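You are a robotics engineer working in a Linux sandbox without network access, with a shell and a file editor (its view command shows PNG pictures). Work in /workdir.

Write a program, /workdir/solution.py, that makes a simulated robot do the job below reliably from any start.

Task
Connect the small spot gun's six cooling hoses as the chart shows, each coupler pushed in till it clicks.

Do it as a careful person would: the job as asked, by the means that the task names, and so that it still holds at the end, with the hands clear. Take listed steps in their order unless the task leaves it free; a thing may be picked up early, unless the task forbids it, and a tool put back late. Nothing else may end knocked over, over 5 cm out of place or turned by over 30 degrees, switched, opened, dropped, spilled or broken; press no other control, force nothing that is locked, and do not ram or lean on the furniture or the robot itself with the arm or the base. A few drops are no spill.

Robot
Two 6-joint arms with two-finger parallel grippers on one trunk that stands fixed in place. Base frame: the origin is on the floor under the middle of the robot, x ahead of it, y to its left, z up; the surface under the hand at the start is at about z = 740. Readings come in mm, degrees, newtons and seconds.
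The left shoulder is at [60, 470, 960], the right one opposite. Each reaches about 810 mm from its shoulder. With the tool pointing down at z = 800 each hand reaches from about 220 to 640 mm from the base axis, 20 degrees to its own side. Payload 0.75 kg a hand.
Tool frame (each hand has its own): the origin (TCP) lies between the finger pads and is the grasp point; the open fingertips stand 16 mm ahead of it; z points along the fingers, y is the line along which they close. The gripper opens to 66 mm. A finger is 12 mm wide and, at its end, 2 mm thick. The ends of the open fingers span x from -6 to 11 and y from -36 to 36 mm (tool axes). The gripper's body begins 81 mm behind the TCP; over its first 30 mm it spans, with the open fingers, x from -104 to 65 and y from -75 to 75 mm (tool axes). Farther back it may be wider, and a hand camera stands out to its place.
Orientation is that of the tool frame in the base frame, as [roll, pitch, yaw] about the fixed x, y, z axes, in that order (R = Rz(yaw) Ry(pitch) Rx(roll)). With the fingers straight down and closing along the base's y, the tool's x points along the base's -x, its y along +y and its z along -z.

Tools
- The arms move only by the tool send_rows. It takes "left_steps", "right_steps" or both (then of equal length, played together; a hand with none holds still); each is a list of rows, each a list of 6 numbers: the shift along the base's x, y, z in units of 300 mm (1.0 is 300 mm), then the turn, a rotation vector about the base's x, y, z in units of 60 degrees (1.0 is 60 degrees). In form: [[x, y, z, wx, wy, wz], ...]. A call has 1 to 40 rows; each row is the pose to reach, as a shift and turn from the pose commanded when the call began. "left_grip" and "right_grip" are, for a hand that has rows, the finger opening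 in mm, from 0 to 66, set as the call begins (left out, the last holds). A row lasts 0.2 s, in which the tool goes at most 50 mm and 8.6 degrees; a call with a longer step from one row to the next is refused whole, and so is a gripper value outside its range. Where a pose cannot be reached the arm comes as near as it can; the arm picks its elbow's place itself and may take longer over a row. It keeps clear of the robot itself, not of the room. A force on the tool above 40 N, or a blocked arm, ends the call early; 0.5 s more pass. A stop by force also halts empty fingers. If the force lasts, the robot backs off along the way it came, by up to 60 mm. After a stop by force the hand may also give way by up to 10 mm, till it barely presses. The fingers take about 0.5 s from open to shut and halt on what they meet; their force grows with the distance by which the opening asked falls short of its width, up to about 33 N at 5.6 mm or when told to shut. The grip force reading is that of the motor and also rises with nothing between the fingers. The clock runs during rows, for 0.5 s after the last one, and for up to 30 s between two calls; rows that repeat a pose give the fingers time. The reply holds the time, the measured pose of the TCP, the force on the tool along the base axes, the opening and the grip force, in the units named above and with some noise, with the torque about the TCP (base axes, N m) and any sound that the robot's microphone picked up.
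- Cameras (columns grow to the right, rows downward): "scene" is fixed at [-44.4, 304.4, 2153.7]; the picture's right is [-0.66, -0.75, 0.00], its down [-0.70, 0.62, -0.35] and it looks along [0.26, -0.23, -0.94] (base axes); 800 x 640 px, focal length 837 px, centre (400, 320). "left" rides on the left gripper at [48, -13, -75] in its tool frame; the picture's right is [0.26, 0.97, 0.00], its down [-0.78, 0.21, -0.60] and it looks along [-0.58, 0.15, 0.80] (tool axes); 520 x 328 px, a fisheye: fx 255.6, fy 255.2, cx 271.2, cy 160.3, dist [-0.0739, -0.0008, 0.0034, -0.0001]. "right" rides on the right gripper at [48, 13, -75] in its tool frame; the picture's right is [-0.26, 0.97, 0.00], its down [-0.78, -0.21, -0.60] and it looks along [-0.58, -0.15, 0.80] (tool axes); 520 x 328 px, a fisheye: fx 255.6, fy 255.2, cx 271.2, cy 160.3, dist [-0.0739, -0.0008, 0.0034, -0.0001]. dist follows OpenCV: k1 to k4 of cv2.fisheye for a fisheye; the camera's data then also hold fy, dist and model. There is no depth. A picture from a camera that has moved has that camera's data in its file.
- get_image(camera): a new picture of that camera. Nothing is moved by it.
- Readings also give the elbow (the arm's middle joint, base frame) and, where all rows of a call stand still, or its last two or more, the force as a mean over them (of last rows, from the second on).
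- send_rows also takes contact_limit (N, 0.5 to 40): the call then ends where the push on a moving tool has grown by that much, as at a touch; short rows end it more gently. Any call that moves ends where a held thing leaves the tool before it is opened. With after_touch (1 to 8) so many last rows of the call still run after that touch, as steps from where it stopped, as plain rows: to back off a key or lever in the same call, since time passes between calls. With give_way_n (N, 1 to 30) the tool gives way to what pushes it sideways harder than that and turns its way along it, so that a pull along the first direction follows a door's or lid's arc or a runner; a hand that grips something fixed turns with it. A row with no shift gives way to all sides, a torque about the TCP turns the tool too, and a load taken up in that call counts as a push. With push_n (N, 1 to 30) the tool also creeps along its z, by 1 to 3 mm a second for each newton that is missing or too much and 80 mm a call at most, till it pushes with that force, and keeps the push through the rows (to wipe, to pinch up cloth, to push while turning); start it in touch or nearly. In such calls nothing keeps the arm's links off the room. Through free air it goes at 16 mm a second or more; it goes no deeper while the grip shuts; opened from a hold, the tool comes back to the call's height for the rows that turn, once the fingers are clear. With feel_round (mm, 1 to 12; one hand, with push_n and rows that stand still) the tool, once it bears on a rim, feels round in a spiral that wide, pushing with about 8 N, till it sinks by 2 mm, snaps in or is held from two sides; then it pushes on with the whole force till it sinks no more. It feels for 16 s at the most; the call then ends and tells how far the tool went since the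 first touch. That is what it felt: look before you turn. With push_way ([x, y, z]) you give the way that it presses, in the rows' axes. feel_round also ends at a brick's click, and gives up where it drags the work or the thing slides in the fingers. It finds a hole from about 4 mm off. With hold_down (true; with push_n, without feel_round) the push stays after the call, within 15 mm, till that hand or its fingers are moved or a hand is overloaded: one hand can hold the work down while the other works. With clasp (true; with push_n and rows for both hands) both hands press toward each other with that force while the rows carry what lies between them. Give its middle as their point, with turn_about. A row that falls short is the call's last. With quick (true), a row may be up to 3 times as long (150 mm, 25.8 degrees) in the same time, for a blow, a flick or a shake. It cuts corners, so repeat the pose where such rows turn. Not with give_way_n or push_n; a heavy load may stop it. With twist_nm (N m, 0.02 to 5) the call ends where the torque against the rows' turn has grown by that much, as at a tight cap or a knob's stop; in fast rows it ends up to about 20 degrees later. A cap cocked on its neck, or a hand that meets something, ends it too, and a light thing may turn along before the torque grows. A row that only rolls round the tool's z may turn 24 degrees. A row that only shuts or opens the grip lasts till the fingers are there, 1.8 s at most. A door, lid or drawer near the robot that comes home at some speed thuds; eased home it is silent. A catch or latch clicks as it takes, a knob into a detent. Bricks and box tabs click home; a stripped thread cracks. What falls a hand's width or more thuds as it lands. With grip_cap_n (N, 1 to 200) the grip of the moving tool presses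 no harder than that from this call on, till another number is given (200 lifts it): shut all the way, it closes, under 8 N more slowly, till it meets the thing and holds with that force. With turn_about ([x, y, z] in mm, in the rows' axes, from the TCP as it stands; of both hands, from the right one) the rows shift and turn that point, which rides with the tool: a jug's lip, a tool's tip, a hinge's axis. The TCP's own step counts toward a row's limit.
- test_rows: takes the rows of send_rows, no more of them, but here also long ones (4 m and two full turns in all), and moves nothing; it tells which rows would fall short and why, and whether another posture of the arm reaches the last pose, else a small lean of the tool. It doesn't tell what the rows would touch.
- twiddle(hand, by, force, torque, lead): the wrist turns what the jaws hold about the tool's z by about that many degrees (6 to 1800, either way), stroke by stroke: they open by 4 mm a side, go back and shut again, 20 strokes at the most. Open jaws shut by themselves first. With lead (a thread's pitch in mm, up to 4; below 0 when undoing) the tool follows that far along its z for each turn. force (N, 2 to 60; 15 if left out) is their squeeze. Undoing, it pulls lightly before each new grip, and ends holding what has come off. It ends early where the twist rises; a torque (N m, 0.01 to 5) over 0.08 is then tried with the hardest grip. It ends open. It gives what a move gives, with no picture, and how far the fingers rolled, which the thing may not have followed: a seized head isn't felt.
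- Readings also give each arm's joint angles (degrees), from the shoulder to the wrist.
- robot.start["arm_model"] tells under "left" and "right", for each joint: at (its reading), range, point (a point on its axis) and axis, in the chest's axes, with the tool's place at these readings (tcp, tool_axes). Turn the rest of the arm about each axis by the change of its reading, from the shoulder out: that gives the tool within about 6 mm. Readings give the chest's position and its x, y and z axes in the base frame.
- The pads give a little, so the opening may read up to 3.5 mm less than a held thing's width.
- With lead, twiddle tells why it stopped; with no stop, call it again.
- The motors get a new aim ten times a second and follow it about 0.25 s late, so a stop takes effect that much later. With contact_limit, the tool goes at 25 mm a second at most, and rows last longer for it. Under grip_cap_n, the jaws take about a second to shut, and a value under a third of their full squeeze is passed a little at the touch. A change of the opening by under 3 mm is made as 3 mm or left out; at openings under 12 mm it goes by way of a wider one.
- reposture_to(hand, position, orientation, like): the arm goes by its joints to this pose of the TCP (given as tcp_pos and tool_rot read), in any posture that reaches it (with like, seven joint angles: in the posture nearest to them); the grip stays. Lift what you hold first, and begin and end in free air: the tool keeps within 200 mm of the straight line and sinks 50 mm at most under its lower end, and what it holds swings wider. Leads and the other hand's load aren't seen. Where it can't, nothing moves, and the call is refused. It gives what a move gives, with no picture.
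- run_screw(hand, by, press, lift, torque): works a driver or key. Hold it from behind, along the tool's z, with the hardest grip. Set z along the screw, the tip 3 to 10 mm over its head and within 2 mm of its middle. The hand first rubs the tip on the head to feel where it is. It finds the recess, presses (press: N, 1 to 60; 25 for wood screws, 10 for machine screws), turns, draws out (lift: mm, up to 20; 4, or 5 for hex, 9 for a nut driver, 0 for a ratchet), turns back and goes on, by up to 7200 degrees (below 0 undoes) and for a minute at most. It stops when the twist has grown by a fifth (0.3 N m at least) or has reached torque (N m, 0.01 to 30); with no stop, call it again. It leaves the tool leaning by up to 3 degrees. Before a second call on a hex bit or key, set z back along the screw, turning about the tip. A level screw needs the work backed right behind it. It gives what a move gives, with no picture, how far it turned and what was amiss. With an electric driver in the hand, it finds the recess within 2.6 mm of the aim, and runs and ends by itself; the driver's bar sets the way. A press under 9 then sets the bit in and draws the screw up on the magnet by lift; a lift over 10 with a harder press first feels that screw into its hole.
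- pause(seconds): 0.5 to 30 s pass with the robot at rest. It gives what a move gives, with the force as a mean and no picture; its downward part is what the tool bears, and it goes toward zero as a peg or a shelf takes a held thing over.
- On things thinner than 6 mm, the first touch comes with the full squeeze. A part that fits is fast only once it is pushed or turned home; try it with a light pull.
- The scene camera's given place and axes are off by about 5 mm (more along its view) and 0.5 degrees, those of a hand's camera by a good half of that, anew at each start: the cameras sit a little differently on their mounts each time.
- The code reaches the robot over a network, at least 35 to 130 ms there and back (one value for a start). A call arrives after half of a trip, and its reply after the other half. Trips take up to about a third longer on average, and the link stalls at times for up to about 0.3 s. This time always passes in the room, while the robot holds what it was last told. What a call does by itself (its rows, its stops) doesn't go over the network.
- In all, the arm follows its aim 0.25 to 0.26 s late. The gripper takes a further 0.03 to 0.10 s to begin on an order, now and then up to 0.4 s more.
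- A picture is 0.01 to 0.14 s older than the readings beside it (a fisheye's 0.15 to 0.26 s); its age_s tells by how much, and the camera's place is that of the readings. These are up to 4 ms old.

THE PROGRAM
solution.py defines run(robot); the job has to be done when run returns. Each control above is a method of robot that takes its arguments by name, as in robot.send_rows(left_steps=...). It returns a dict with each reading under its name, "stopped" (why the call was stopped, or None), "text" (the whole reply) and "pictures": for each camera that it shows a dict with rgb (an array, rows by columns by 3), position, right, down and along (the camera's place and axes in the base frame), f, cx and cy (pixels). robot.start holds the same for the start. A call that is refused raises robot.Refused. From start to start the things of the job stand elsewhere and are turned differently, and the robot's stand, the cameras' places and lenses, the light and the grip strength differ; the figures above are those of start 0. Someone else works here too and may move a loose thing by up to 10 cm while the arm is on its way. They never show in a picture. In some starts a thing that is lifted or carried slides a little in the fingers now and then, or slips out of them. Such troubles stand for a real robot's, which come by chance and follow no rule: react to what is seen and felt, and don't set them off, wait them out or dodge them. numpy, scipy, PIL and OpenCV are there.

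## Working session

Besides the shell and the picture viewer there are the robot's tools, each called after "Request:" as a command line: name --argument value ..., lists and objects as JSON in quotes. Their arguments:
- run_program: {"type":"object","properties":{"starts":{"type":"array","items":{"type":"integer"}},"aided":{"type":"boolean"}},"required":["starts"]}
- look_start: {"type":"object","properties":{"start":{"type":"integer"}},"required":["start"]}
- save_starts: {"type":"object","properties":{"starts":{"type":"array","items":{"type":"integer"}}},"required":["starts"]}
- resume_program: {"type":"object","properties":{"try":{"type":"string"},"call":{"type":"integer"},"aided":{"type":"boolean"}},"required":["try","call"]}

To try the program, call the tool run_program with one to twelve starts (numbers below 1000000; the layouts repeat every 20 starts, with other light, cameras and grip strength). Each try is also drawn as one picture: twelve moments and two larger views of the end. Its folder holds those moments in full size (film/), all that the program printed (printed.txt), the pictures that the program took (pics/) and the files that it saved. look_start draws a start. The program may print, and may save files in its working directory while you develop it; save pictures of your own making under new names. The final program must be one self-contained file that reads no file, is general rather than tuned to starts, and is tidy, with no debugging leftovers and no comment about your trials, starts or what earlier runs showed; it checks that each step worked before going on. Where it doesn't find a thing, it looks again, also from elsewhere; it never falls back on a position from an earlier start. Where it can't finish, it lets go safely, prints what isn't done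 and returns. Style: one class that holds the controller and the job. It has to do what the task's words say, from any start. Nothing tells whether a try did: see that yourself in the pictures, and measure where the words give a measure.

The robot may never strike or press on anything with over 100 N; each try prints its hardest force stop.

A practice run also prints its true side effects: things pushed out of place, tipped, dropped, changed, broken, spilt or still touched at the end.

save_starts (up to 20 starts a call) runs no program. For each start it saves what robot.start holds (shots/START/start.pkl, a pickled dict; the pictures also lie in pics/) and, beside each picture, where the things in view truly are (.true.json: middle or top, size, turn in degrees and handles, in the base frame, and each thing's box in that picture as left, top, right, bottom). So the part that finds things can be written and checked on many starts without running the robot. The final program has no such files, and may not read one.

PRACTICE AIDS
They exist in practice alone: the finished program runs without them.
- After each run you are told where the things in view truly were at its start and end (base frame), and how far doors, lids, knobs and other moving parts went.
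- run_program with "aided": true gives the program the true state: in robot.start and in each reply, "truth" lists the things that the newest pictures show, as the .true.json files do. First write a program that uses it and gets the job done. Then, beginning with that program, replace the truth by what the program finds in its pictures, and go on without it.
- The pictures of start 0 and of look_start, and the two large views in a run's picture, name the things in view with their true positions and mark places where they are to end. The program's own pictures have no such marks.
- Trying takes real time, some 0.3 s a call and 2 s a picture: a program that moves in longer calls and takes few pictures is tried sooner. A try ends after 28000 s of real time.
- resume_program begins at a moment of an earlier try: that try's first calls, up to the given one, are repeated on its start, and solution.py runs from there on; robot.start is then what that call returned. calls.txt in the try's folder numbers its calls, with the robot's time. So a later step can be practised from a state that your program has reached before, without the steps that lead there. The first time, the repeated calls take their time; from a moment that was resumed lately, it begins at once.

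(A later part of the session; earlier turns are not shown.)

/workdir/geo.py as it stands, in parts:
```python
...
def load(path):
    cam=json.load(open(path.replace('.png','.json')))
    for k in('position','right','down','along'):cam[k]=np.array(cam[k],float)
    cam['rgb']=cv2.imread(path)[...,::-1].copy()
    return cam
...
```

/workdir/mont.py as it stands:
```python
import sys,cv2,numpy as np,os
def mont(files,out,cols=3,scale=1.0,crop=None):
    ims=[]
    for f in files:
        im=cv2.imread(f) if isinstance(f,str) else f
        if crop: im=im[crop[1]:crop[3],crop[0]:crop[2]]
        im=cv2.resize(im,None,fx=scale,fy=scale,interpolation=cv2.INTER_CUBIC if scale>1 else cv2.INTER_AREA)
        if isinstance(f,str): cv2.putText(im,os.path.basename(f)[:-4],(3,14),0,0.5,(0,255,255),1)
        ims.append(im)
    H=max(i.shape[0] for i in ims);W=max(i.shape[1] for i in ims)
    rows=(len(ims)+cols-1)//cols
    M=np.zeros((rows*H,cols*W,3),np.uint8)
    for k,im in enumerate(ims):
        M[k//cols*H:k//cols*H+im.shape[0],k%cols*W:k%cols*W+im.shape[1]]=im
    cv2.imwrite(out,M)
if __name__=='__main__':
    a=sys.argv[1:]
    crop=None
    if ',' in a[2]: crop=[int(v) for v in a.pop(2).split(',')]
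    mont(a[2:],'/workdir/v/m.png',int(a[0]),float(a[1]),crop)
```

View /workdir/v/a.png

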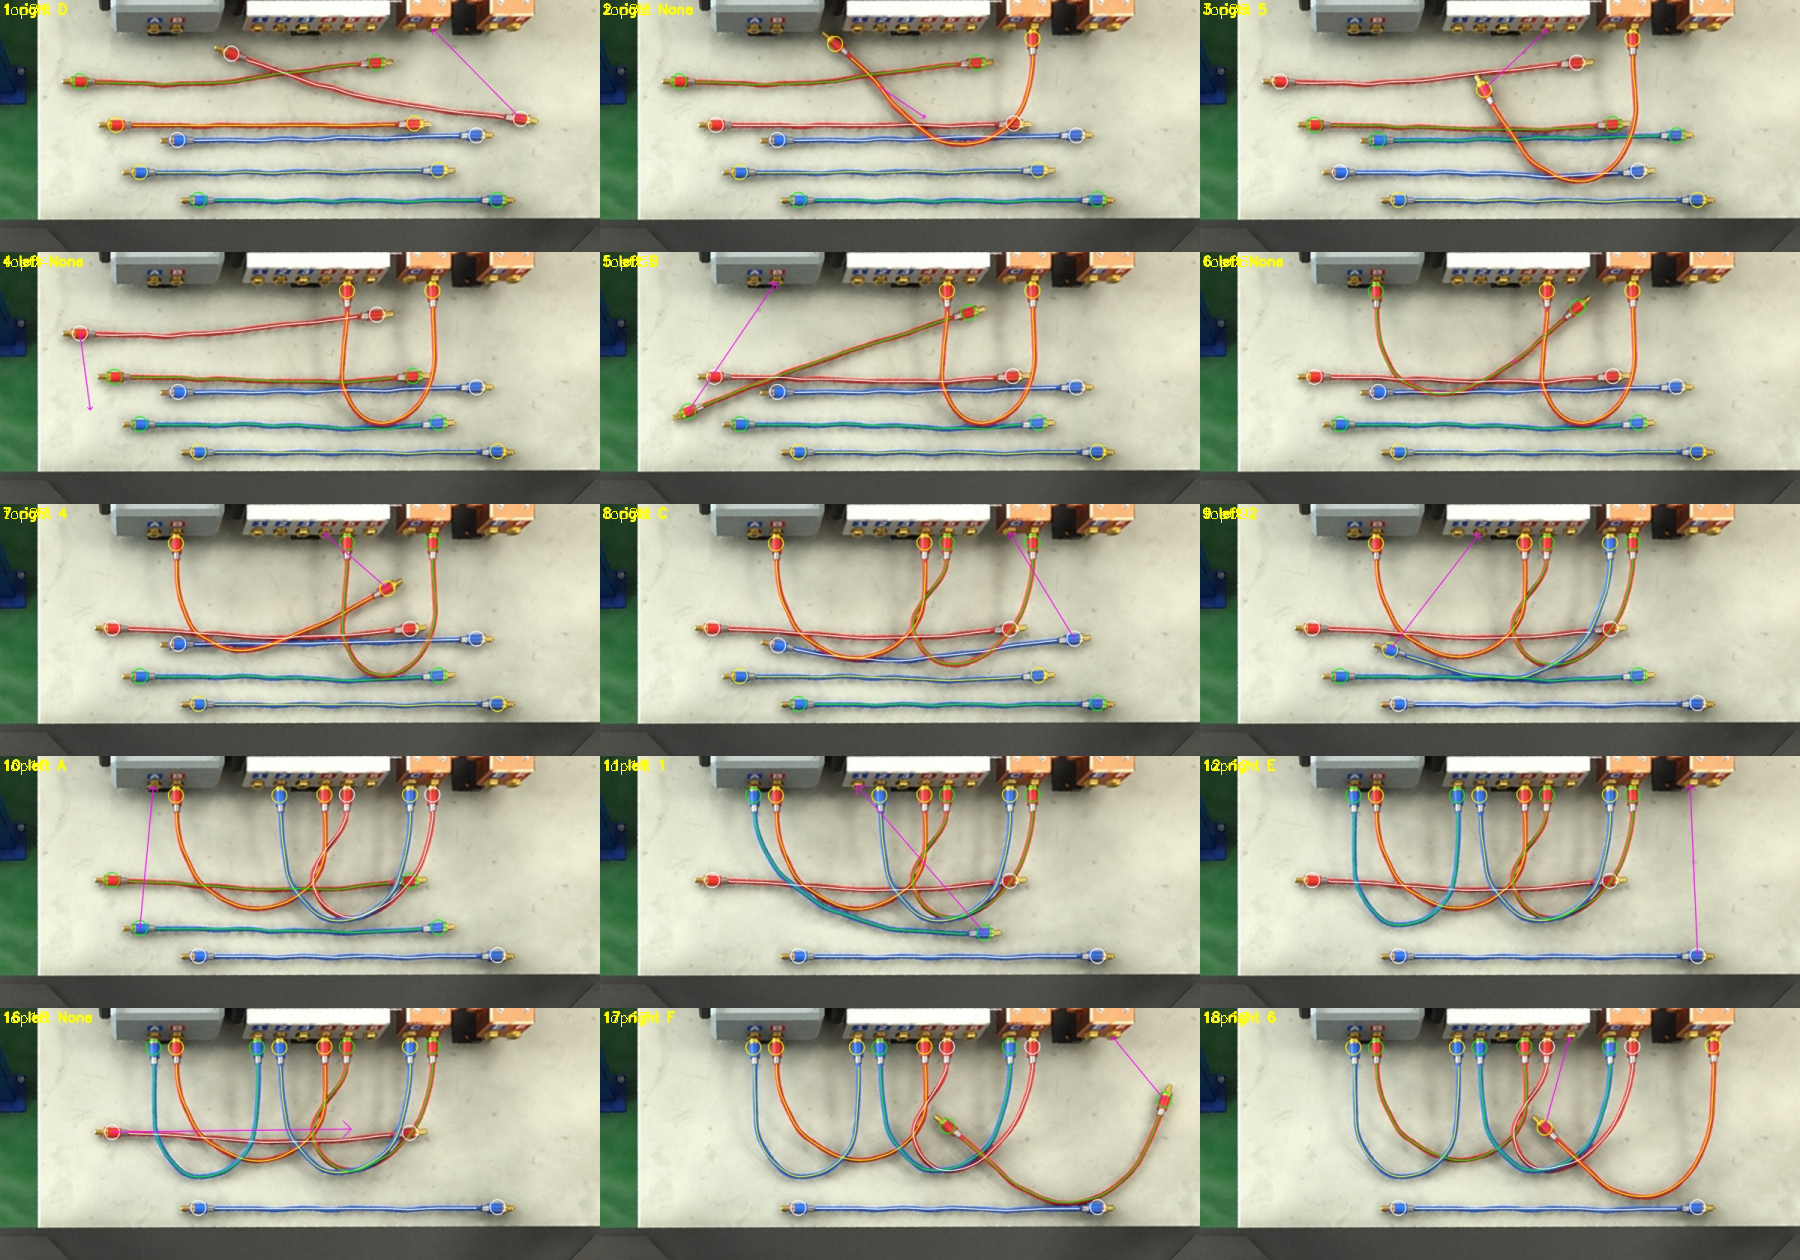

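View /workdir/v/b.png

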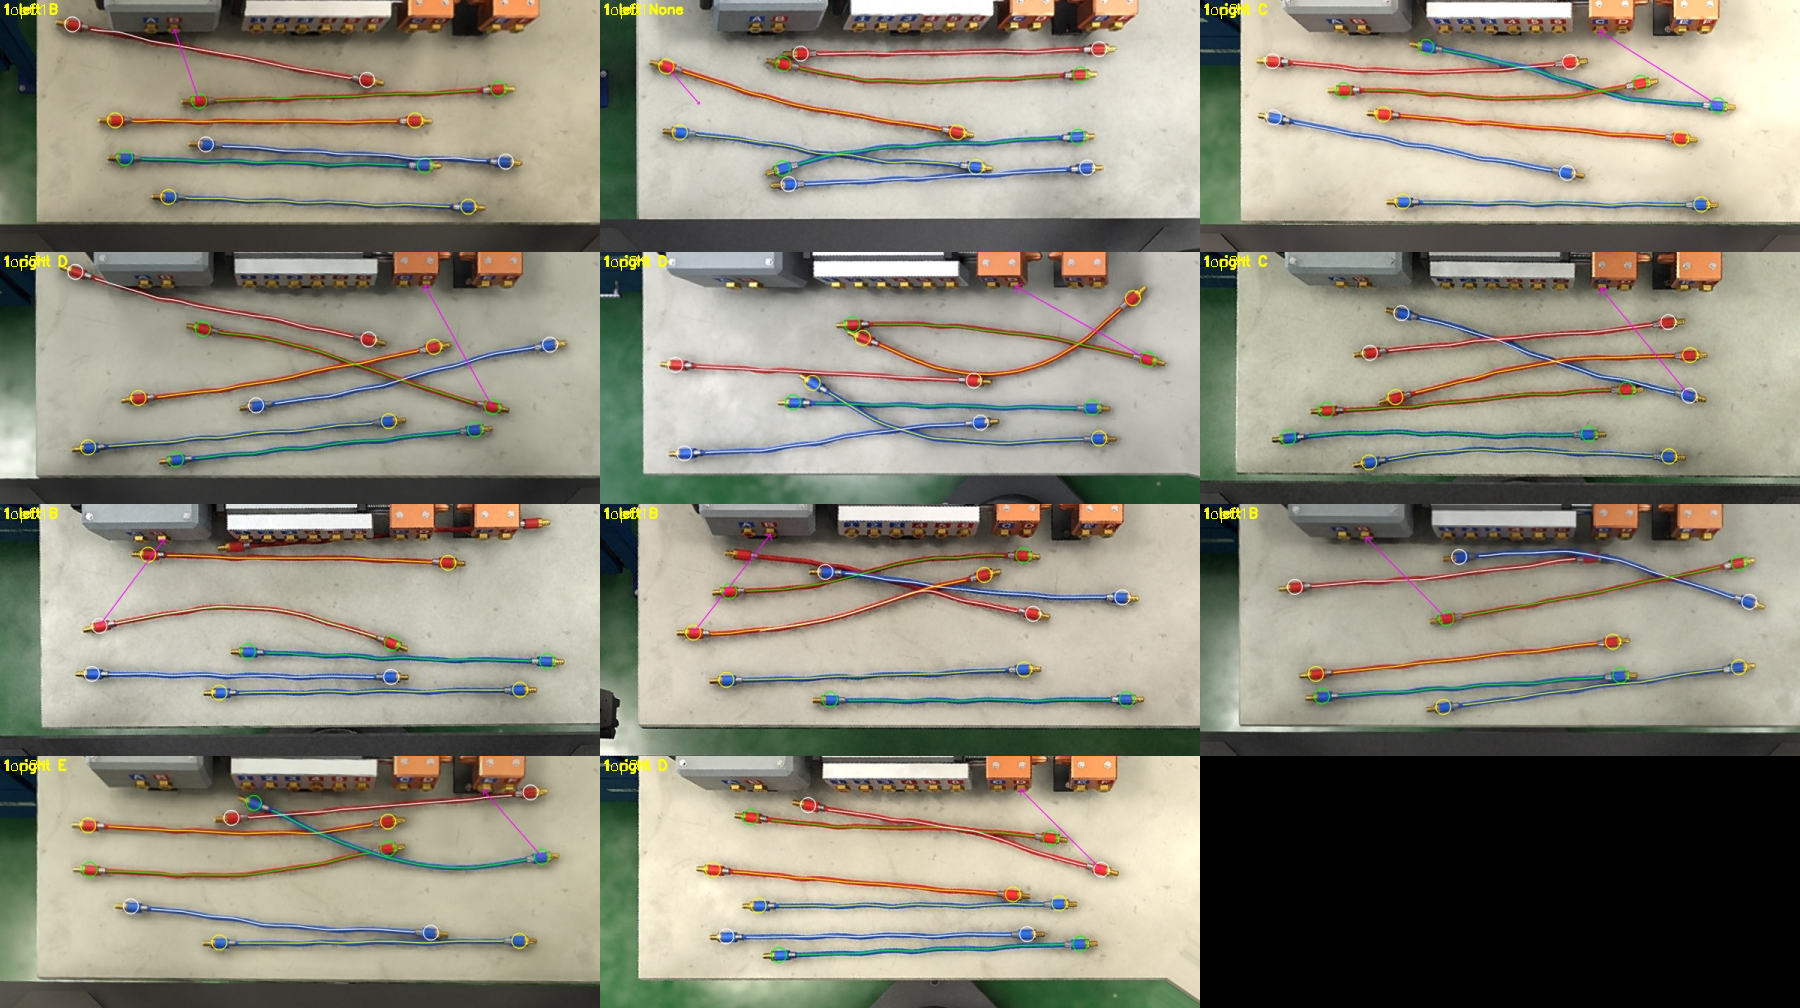

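```bash
cd /workdir; awk '/^== 5 /,/^== 11 /' runs/018_start2/printed.txt | cut -c1-200 | head -70; python3 mont.py 3 .75 runs/018_start2/top{05,06,07,10,12,25}.jpg runs/018_start7/top{02,03,05}.jpg runs/018_start11/top{11,12,13}.jpg runs/018_start5/top{02,03,04,19,22,23}.jpg
```

```text
== 5 t=229 real=336 (39, 'right', 'blue', array([ 291. , -152.5]), 'yaw', -98, 'behind', 0, 'tilt', 28, 'gc', 36, '->', '1', 24)
  hover: reg [-8.8 -8.1 -1.7] 0.93 fit [-10.6  -4.9  -3.4] [-0.  -2.   0.5] 0.8
  near: fit [-10.6  -5.1  -3.4] [ 0.  -2.8  0.5] 0.72
   at [-4.1  0.6  8.9] [0.8, 3.3, 4.0]
   at [-3.8  0.7  6.8] [5.9, 12.6, 12.9]
   at [-3.7  0.7  6.5] [1.8, 8.0, 20.1]
  width 15.7 33.4
  sight: slip [-0.3 -0.1 -3.5] [0.  1.1 0.4] 0.61 socket [-10.7  -0.6  -0.7] [-0.  -0.5  0. ] 106 tip [-24.   -0.4  10.1]
  sight: slip [-0.4 -0.3 -3.7] [0.  1.8 0.5] 0.63 socket [-10.9  -0.7  -1.6] [-0.1  0.   0.3] 106 tip [-14.3   1.   -0.4]
   tip [-11.6   1.9   1. ] [-6.3, -7.8, 4.6]
   tip [-8.6  0.6  1. ] [-6.6, -11.0, 3.5]
   tip [-7.3 -1.6 -1.7] [-10.1, -16.7, 3.1]
   tip [-4.9 -0.1 -0.4] [-7.9, -12.6, 2.6]
   tip [-2.6  0.1 -0.4] [-10.7, -16.0, 3.0]
   tip [-0.1 -0.   0.9] [-9.8, -15.6, 2.5]
   tip [ 2.6 -0.1 -0.3] [-10.7, -15.5, 2.0]
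   press 1 [ 3.  -0.2 -0.7] [-11.1, -13.3, 3.6]  
   press 4 [ 4.8  0.2 -0.8] [-16.9, -18.1, 3.0]  
   press 8 [ 6.   0.5 -0.9] [-15.6, -15.6, 2.8]  
   press 13 [ 9.   0.4 -0.7] [-16.8, -11.0, 2.1]  
   !! 269.4 right ['stopped in row 2 (right hand): the force on the tool passed its limit at 40']
   press 30 [11.3  0.7 -0.7] [-0.8, -2.0, -0.4] STOP 
   press 13 [11.5  1.  -1. ] [-25.1, -19.0, 4.4]  
   !! 271.3 right ['stopped in row 2 (right hand): the force on the tool passed its limit at 40']
   press 38 [12.9  1.5 -2.1] [-3.5, -6.6, 0.5] STOP 
   press 13 [12.9  1.7 -2.1] [-21.1, -15.9, 1.3]  
   !! 273.4 right ['stopped in row 3 (right hand): the force on the tool passed its limit at 40']
   press 46 [16.4  1.3 -1.6] [2.2, 0.4, -0.2] STOP 
   !! 275.7 right ['stopped in row 4 (right hand): the force on the tool passed its limit at 40']
   !! 276.9 right ['stopped in row 4 (right hand): the force on the tool passed its limit at 40']
  sight: slip [-1.3  0.2 -4.5] [0.  3.2 1.4] 0.64 socket [-10.9  -0.1  -1.6] [ 0.  -0.1  0.4] 94 tip [13.1  0.1 -0.1]
   !! 278.3 right ['stopped in row 3 (right hand): the force on the tool passed its limit at 40']
   !! 279.6 right ['stopped in row 3 (right hand): the force on the tool passed its limit at 40']
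  sight: slip [ 1.7  0.8 -6.4] [0.  5.1 3.2] 0.56 socket [-10.9  -0.4  -1.3] [-0.  -0.   0.2] 92 tip [10.8  0.1  1. ]
   !! 281.4 right ['stopped in row 3 (right hand): the held thing left the tool; the commanded ']
  FAILED
  blue [-40, -30, -28, -27] [[((260, 145), 0.86), ((288, -352), 0.8)], [((278, 155), 0.86), ((341, -339), 0.74)], ['A']] 
  red [-43, -33, -30, -30] [['B', '4'], [((444, -342), 0.86), ((461, 154), 0.73)], [((486, -374), 0.82), ((478, 124), 0.82)]] 
== 6 t=300 real=454 (33, 'left', 'blue', array([418.2,  28. ]), 'yaw', -3, 'behind', 65, 'tilt', 20, 'gc', 5, '->', None, array([332.8,  67.1]))
  hover: reg [-9.4 10.8 -5.1] 0.91 fit [-9.5  7.7 -5.2] [ 0.  -0.   6.1] 0.5
  near: fit [-9.8 12.7 -4.2] [ 0.  -0.   7.4] 0.5
   at [-2.4 -0.4  6.6] [0.0, -0.7, 4.2]
   at [ 0.6 -0.6  3.5] [0.7, -1.6, 4.3]
   at [ 0.8 -0.9  1.8] [-4.3, 8.7, 5.8]
  width 0.0 4.6
  FAILED
  blue [-41, -31, -29, -27] [[((260, 145), 0.86), ((288, -352), 0.8)], [((278, 155), 0.86), ((341, -338), 0.75)], ['A']] 
  red [-43, -33, -31, -30] [['B', '4'], [((444, -342), 0.86), ((461, 154), 0.73)], [((486, -374), 0.83), ((478, 124), 0.81)]] 
== 7 t=325 real=483 (36, 'left', 'blue', array([389.1,  28. ]), 'yaw', 2, 'behind', 95, 'tilt', 20, 'gc', 8, '->', None, array([305.5,  81.2]))
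  hover: reg [-11.6   8.7  -4.6] 0.88 fit [-11.5   7.1  -4.5] [ 0.   0.  -5.5] 0.33
  FAILED
  blue [-41, -31, -29, -26] [[((260, 145), 0.86), ((288, -352), 0.8)], [((278, 155), 0.86), ((341, -339), 0.75)], ['A']] 
  red [-42, -33, -31, -29] [['B', '4'], [((444, -342), 0.86), ((461, 154), 0.73)], [((486, -374), 0.82), ((478, 124), 0.82)]] 
== 8 t=343 real=501 (37, 'left', 'blue', array([359.3,  27.4]), 'yaw', -8, 'behind', 125, 'tilt', 20, 'gc', 10, '->', None, array([307.3, 105.1]))
  hover: reg [-13.6  -1.3  -4.6] 0.91 fit [-13.3   0.4  -3. ] [-0.   0.  -3.3] 0.64
  near: fit [-13.1   1.6  -2.8] [-0.   0.  -2.3] 0.47
   at [-3.3  0.6  6.2] [-6.0, 12.2, 5.7]
   at [-0.3  1.1  1.1] [-7.3, 12.7, 6.0]
   at [ 1.3 -1.1  1.2] [-7.5, 15.2, 4.8]
  width 1.8 16.6
  FAILED
  blue [-42, -30, -30, -27] [[((260, 145), 0.86), ((288, -352), 0.81)], [((278, 156), 0.86), ((341, -338), 0.79)], ['A']] 
  red [-42, -32, -31, -31] [['B', '4'], [((444, -342), 0.86), ((461, 154), 0.73)], [((486, -374), 0.82), ((478, 124), 0.82)]] 
== 9 t=368 real=530 (47, 'right', 'blue', array([404.8,  25.5]), 'yaw', 1, 'behind', 80, 'tilt', 20, 'gc', 17, '->', None, array([319.2, -61.4]))
  hover: reg [-10.7   8.4  -2.6] 0.91 fit [-10.7   8.6  -2.6] [0.  0.  0.2] 0.5
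  near: fit [-10.7   8.6  -2.6] [0.  0.  0.2] 0.0
  FAILED
  blue [-42, -30, -30, -28] [[((278, 157), 0.87), ((342, -337), 0.79)], [((260, 146), 0.85), ((288, -352), 0.8)], ['A']] 
  red [-40, -30, -30, -29] [['B', '4'], [((444, -342), 0.87), ((461, 154), 0.72)], [((486, -374), 0.82), ((478, 124), 0.82)]] 
== 10 t=388 real=556 (38, 'left', 'blue', array([343.6,  31.6]), 'yaw', -16, 'behind', 140, 'tilt', 20, 'gc', 11, '->', None, array([319.5, 114.5]))
```

View /workdir/v/m.png

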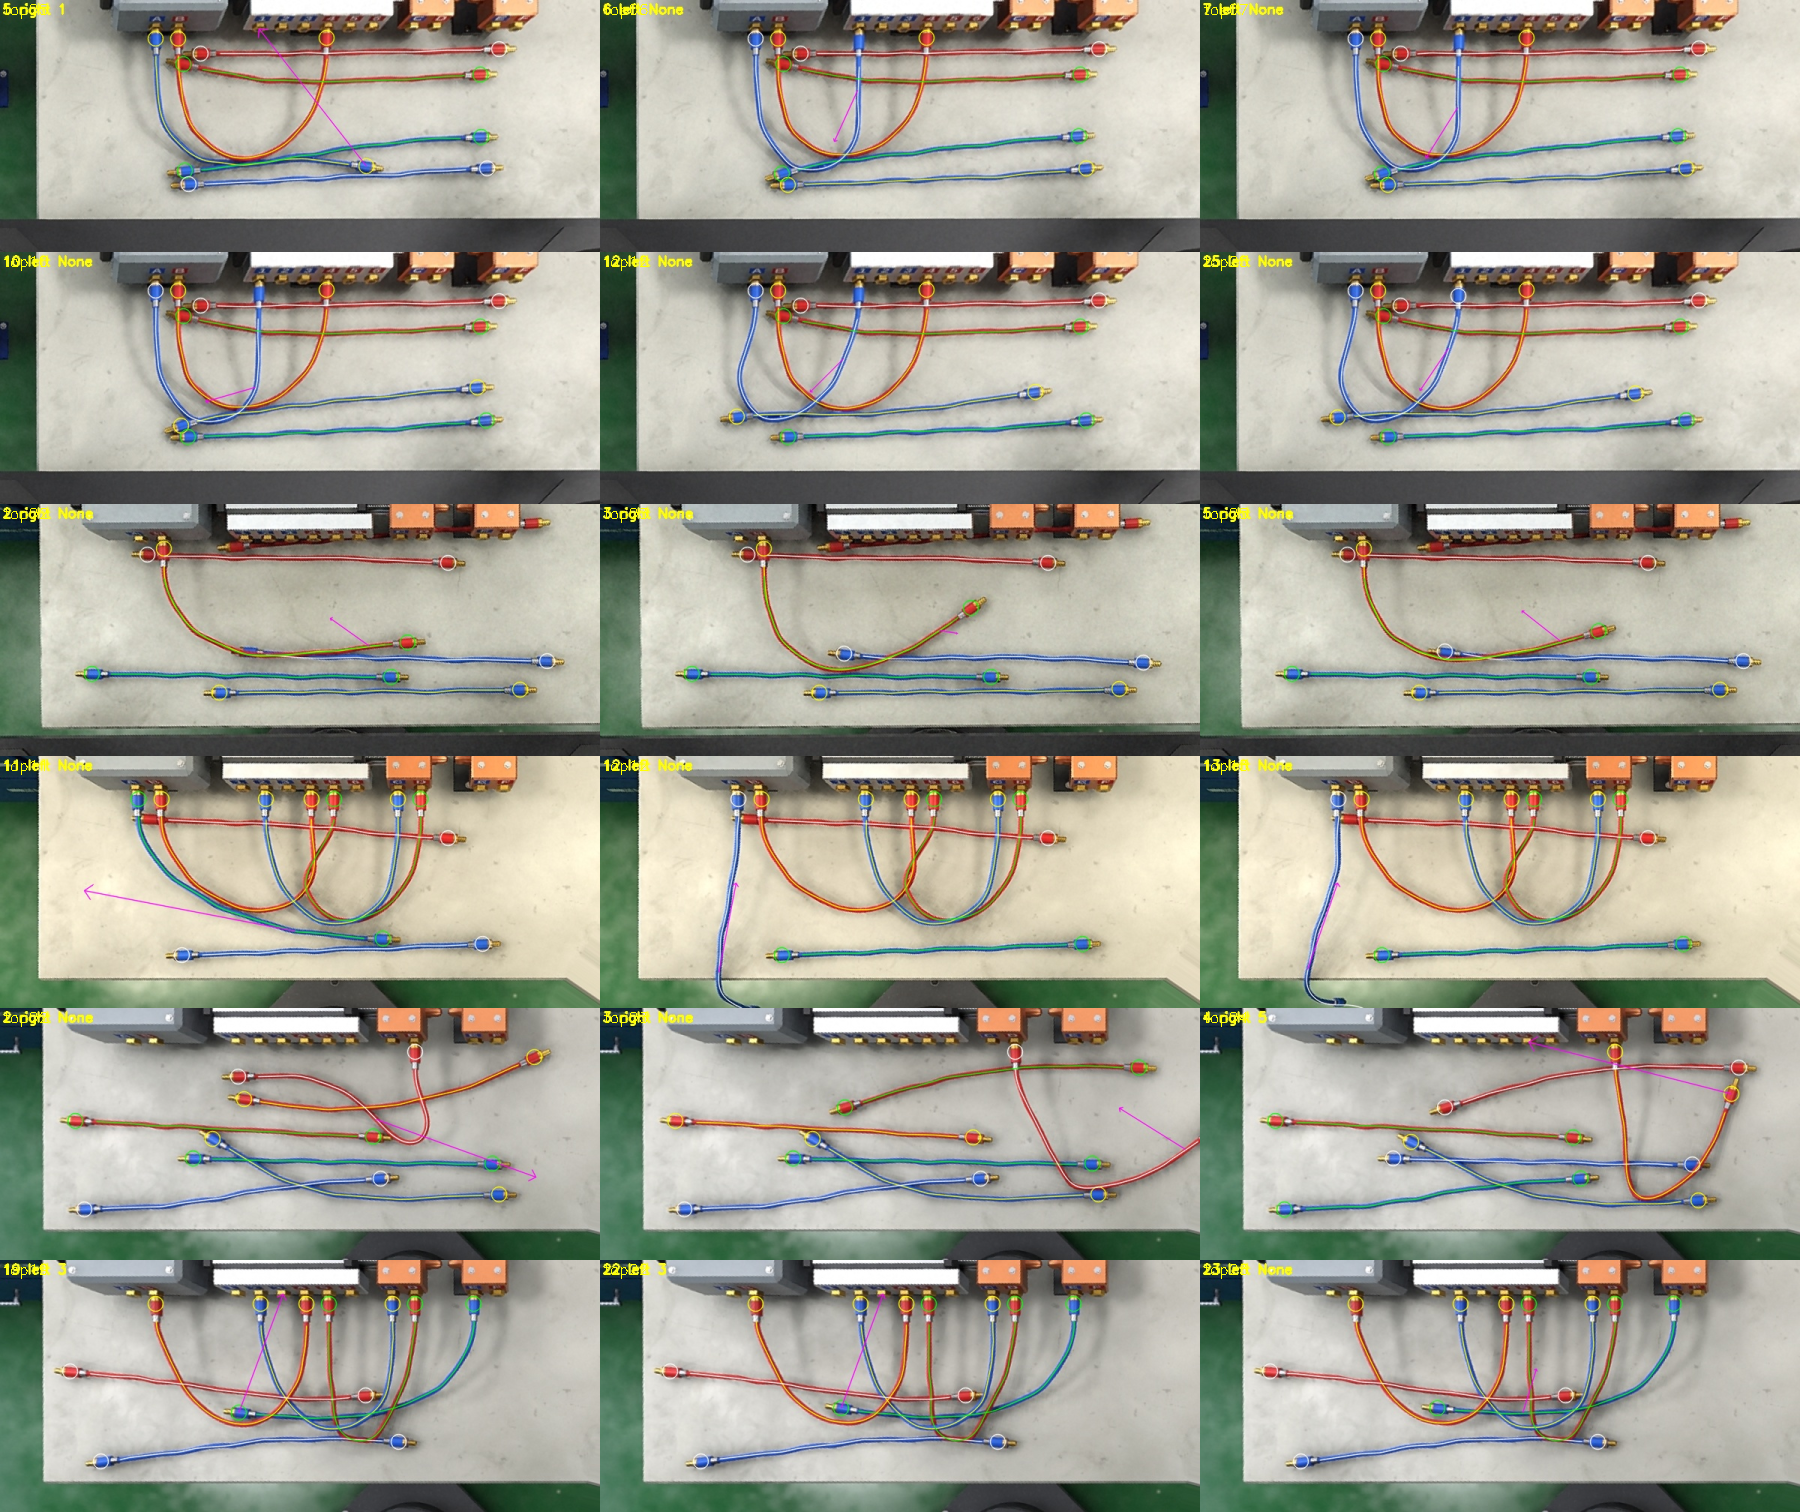

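```bash
cd /workdir; ls runs/018_start2 | grep -v -E '^(f[0-9]|top|state)'; grep -h SNAP runs/018_start*/printed.txt | awk '{print $2}' | sort -n | uniq -c; grep -h -o "passed its limit at [0-9]*" runs/018_start*/printed.txt | sort | uniq -c; python3 - <<'E'
import pickle,glob,re,collections
c=collections.Counter()
for s in range(12):
    L=pickle.load(open(f'runs/018_start{s}/log.pkl','rb'))['log']
    for l in L:
        for t in l[4]['text'].split('\n'):
            if not t.startswith(('left_','right_','left j','right j','chest','t:')): c[re.sub(r'[-\d.]+','#',t)[:260]]+=1
for k,v in c.most_common(25): print(v,k)
E
grep -c . runs/018_start2/calls.txt; sed -n 100,104p runs/018_start2/calls.txt | cut -c1-200; python3 mont.py 2 .8 runs/018_start7/f00_00{2,4}.jpg
```

```text
calls.txt
film
film.png
log.pkl
pics
printed.txt
solution.py
     39 30
     43 38
      7 46
      1 passed its limit at 4
    203 passed its limit at 40
      3 passed its limit at 41
      1 passed its limit at 42
      1 passed its limit at 44
      1 passed its limit at 45
      4 passed its limit at 46
      2 passed its limit at 47
      1 passed its limit at 48
      1 passed its limit at 49
      3 passed its limit at 50
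      2 passed its limit at 51
      1 passed its limit at 54
      1 passed its limit at 55
      2 passed its limit at 56
4105 stops so far: #, the hardest at # N
126 stopped in row # (right hand): the force on the tool passed its limit at # N (the readings are from after the stop); the commanded pose is now the measured one
101 stopped in row # (left hand): the force on the tool passed its limit at # N (the readings are from after the stop); the commanded pose is now the measured one
89 heard: snap
69 left hand out of reach, approached as far as the arm can: row # (row #: the arm would meet the robot's body; short by # mm and # degrees)
46 right hand out of reach, approached as far as the arm can: row # (row #: the arm would meet the robot's body; short by # mm and # degrees)
20 stopped in row # (left hand): the arm was blocked (arm near the robot's body); the commanded pose is now the measured one
17 stopped in row # (right hand): the arm was blocked (arm near the robot's body); the commanded pose is now the measured one
4 stopped in row # (right hand): the held thing left the tool; the commanded pose is now the measured one
4 stopped in row # (left hand): the held thing left the tool; the commanded pose is now the measured one
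4 heard: thud
2 right hand out of reach, approached as far as the arm can: row # (row #: joint # at its end (# is at the shoulder); short by # mm and # degrees)
2 left hand out of reach, approached as far as the arm can: row # (row #: the arm is stretched; short by # mm and # degrees)
1 right hand out of reach, approached as far as the arm can: row # (row #: the arm is stretched; short by # mm and # degrees)
1 stopped in row # (right hand): the arm was blocked; the commanded pose is now the measured one
391
100 169.4 s send_rows
101 170.6 s send_rows
102 171.9 s send_rows
103 177.5 s send_rows
104 177.6 s get_image
```

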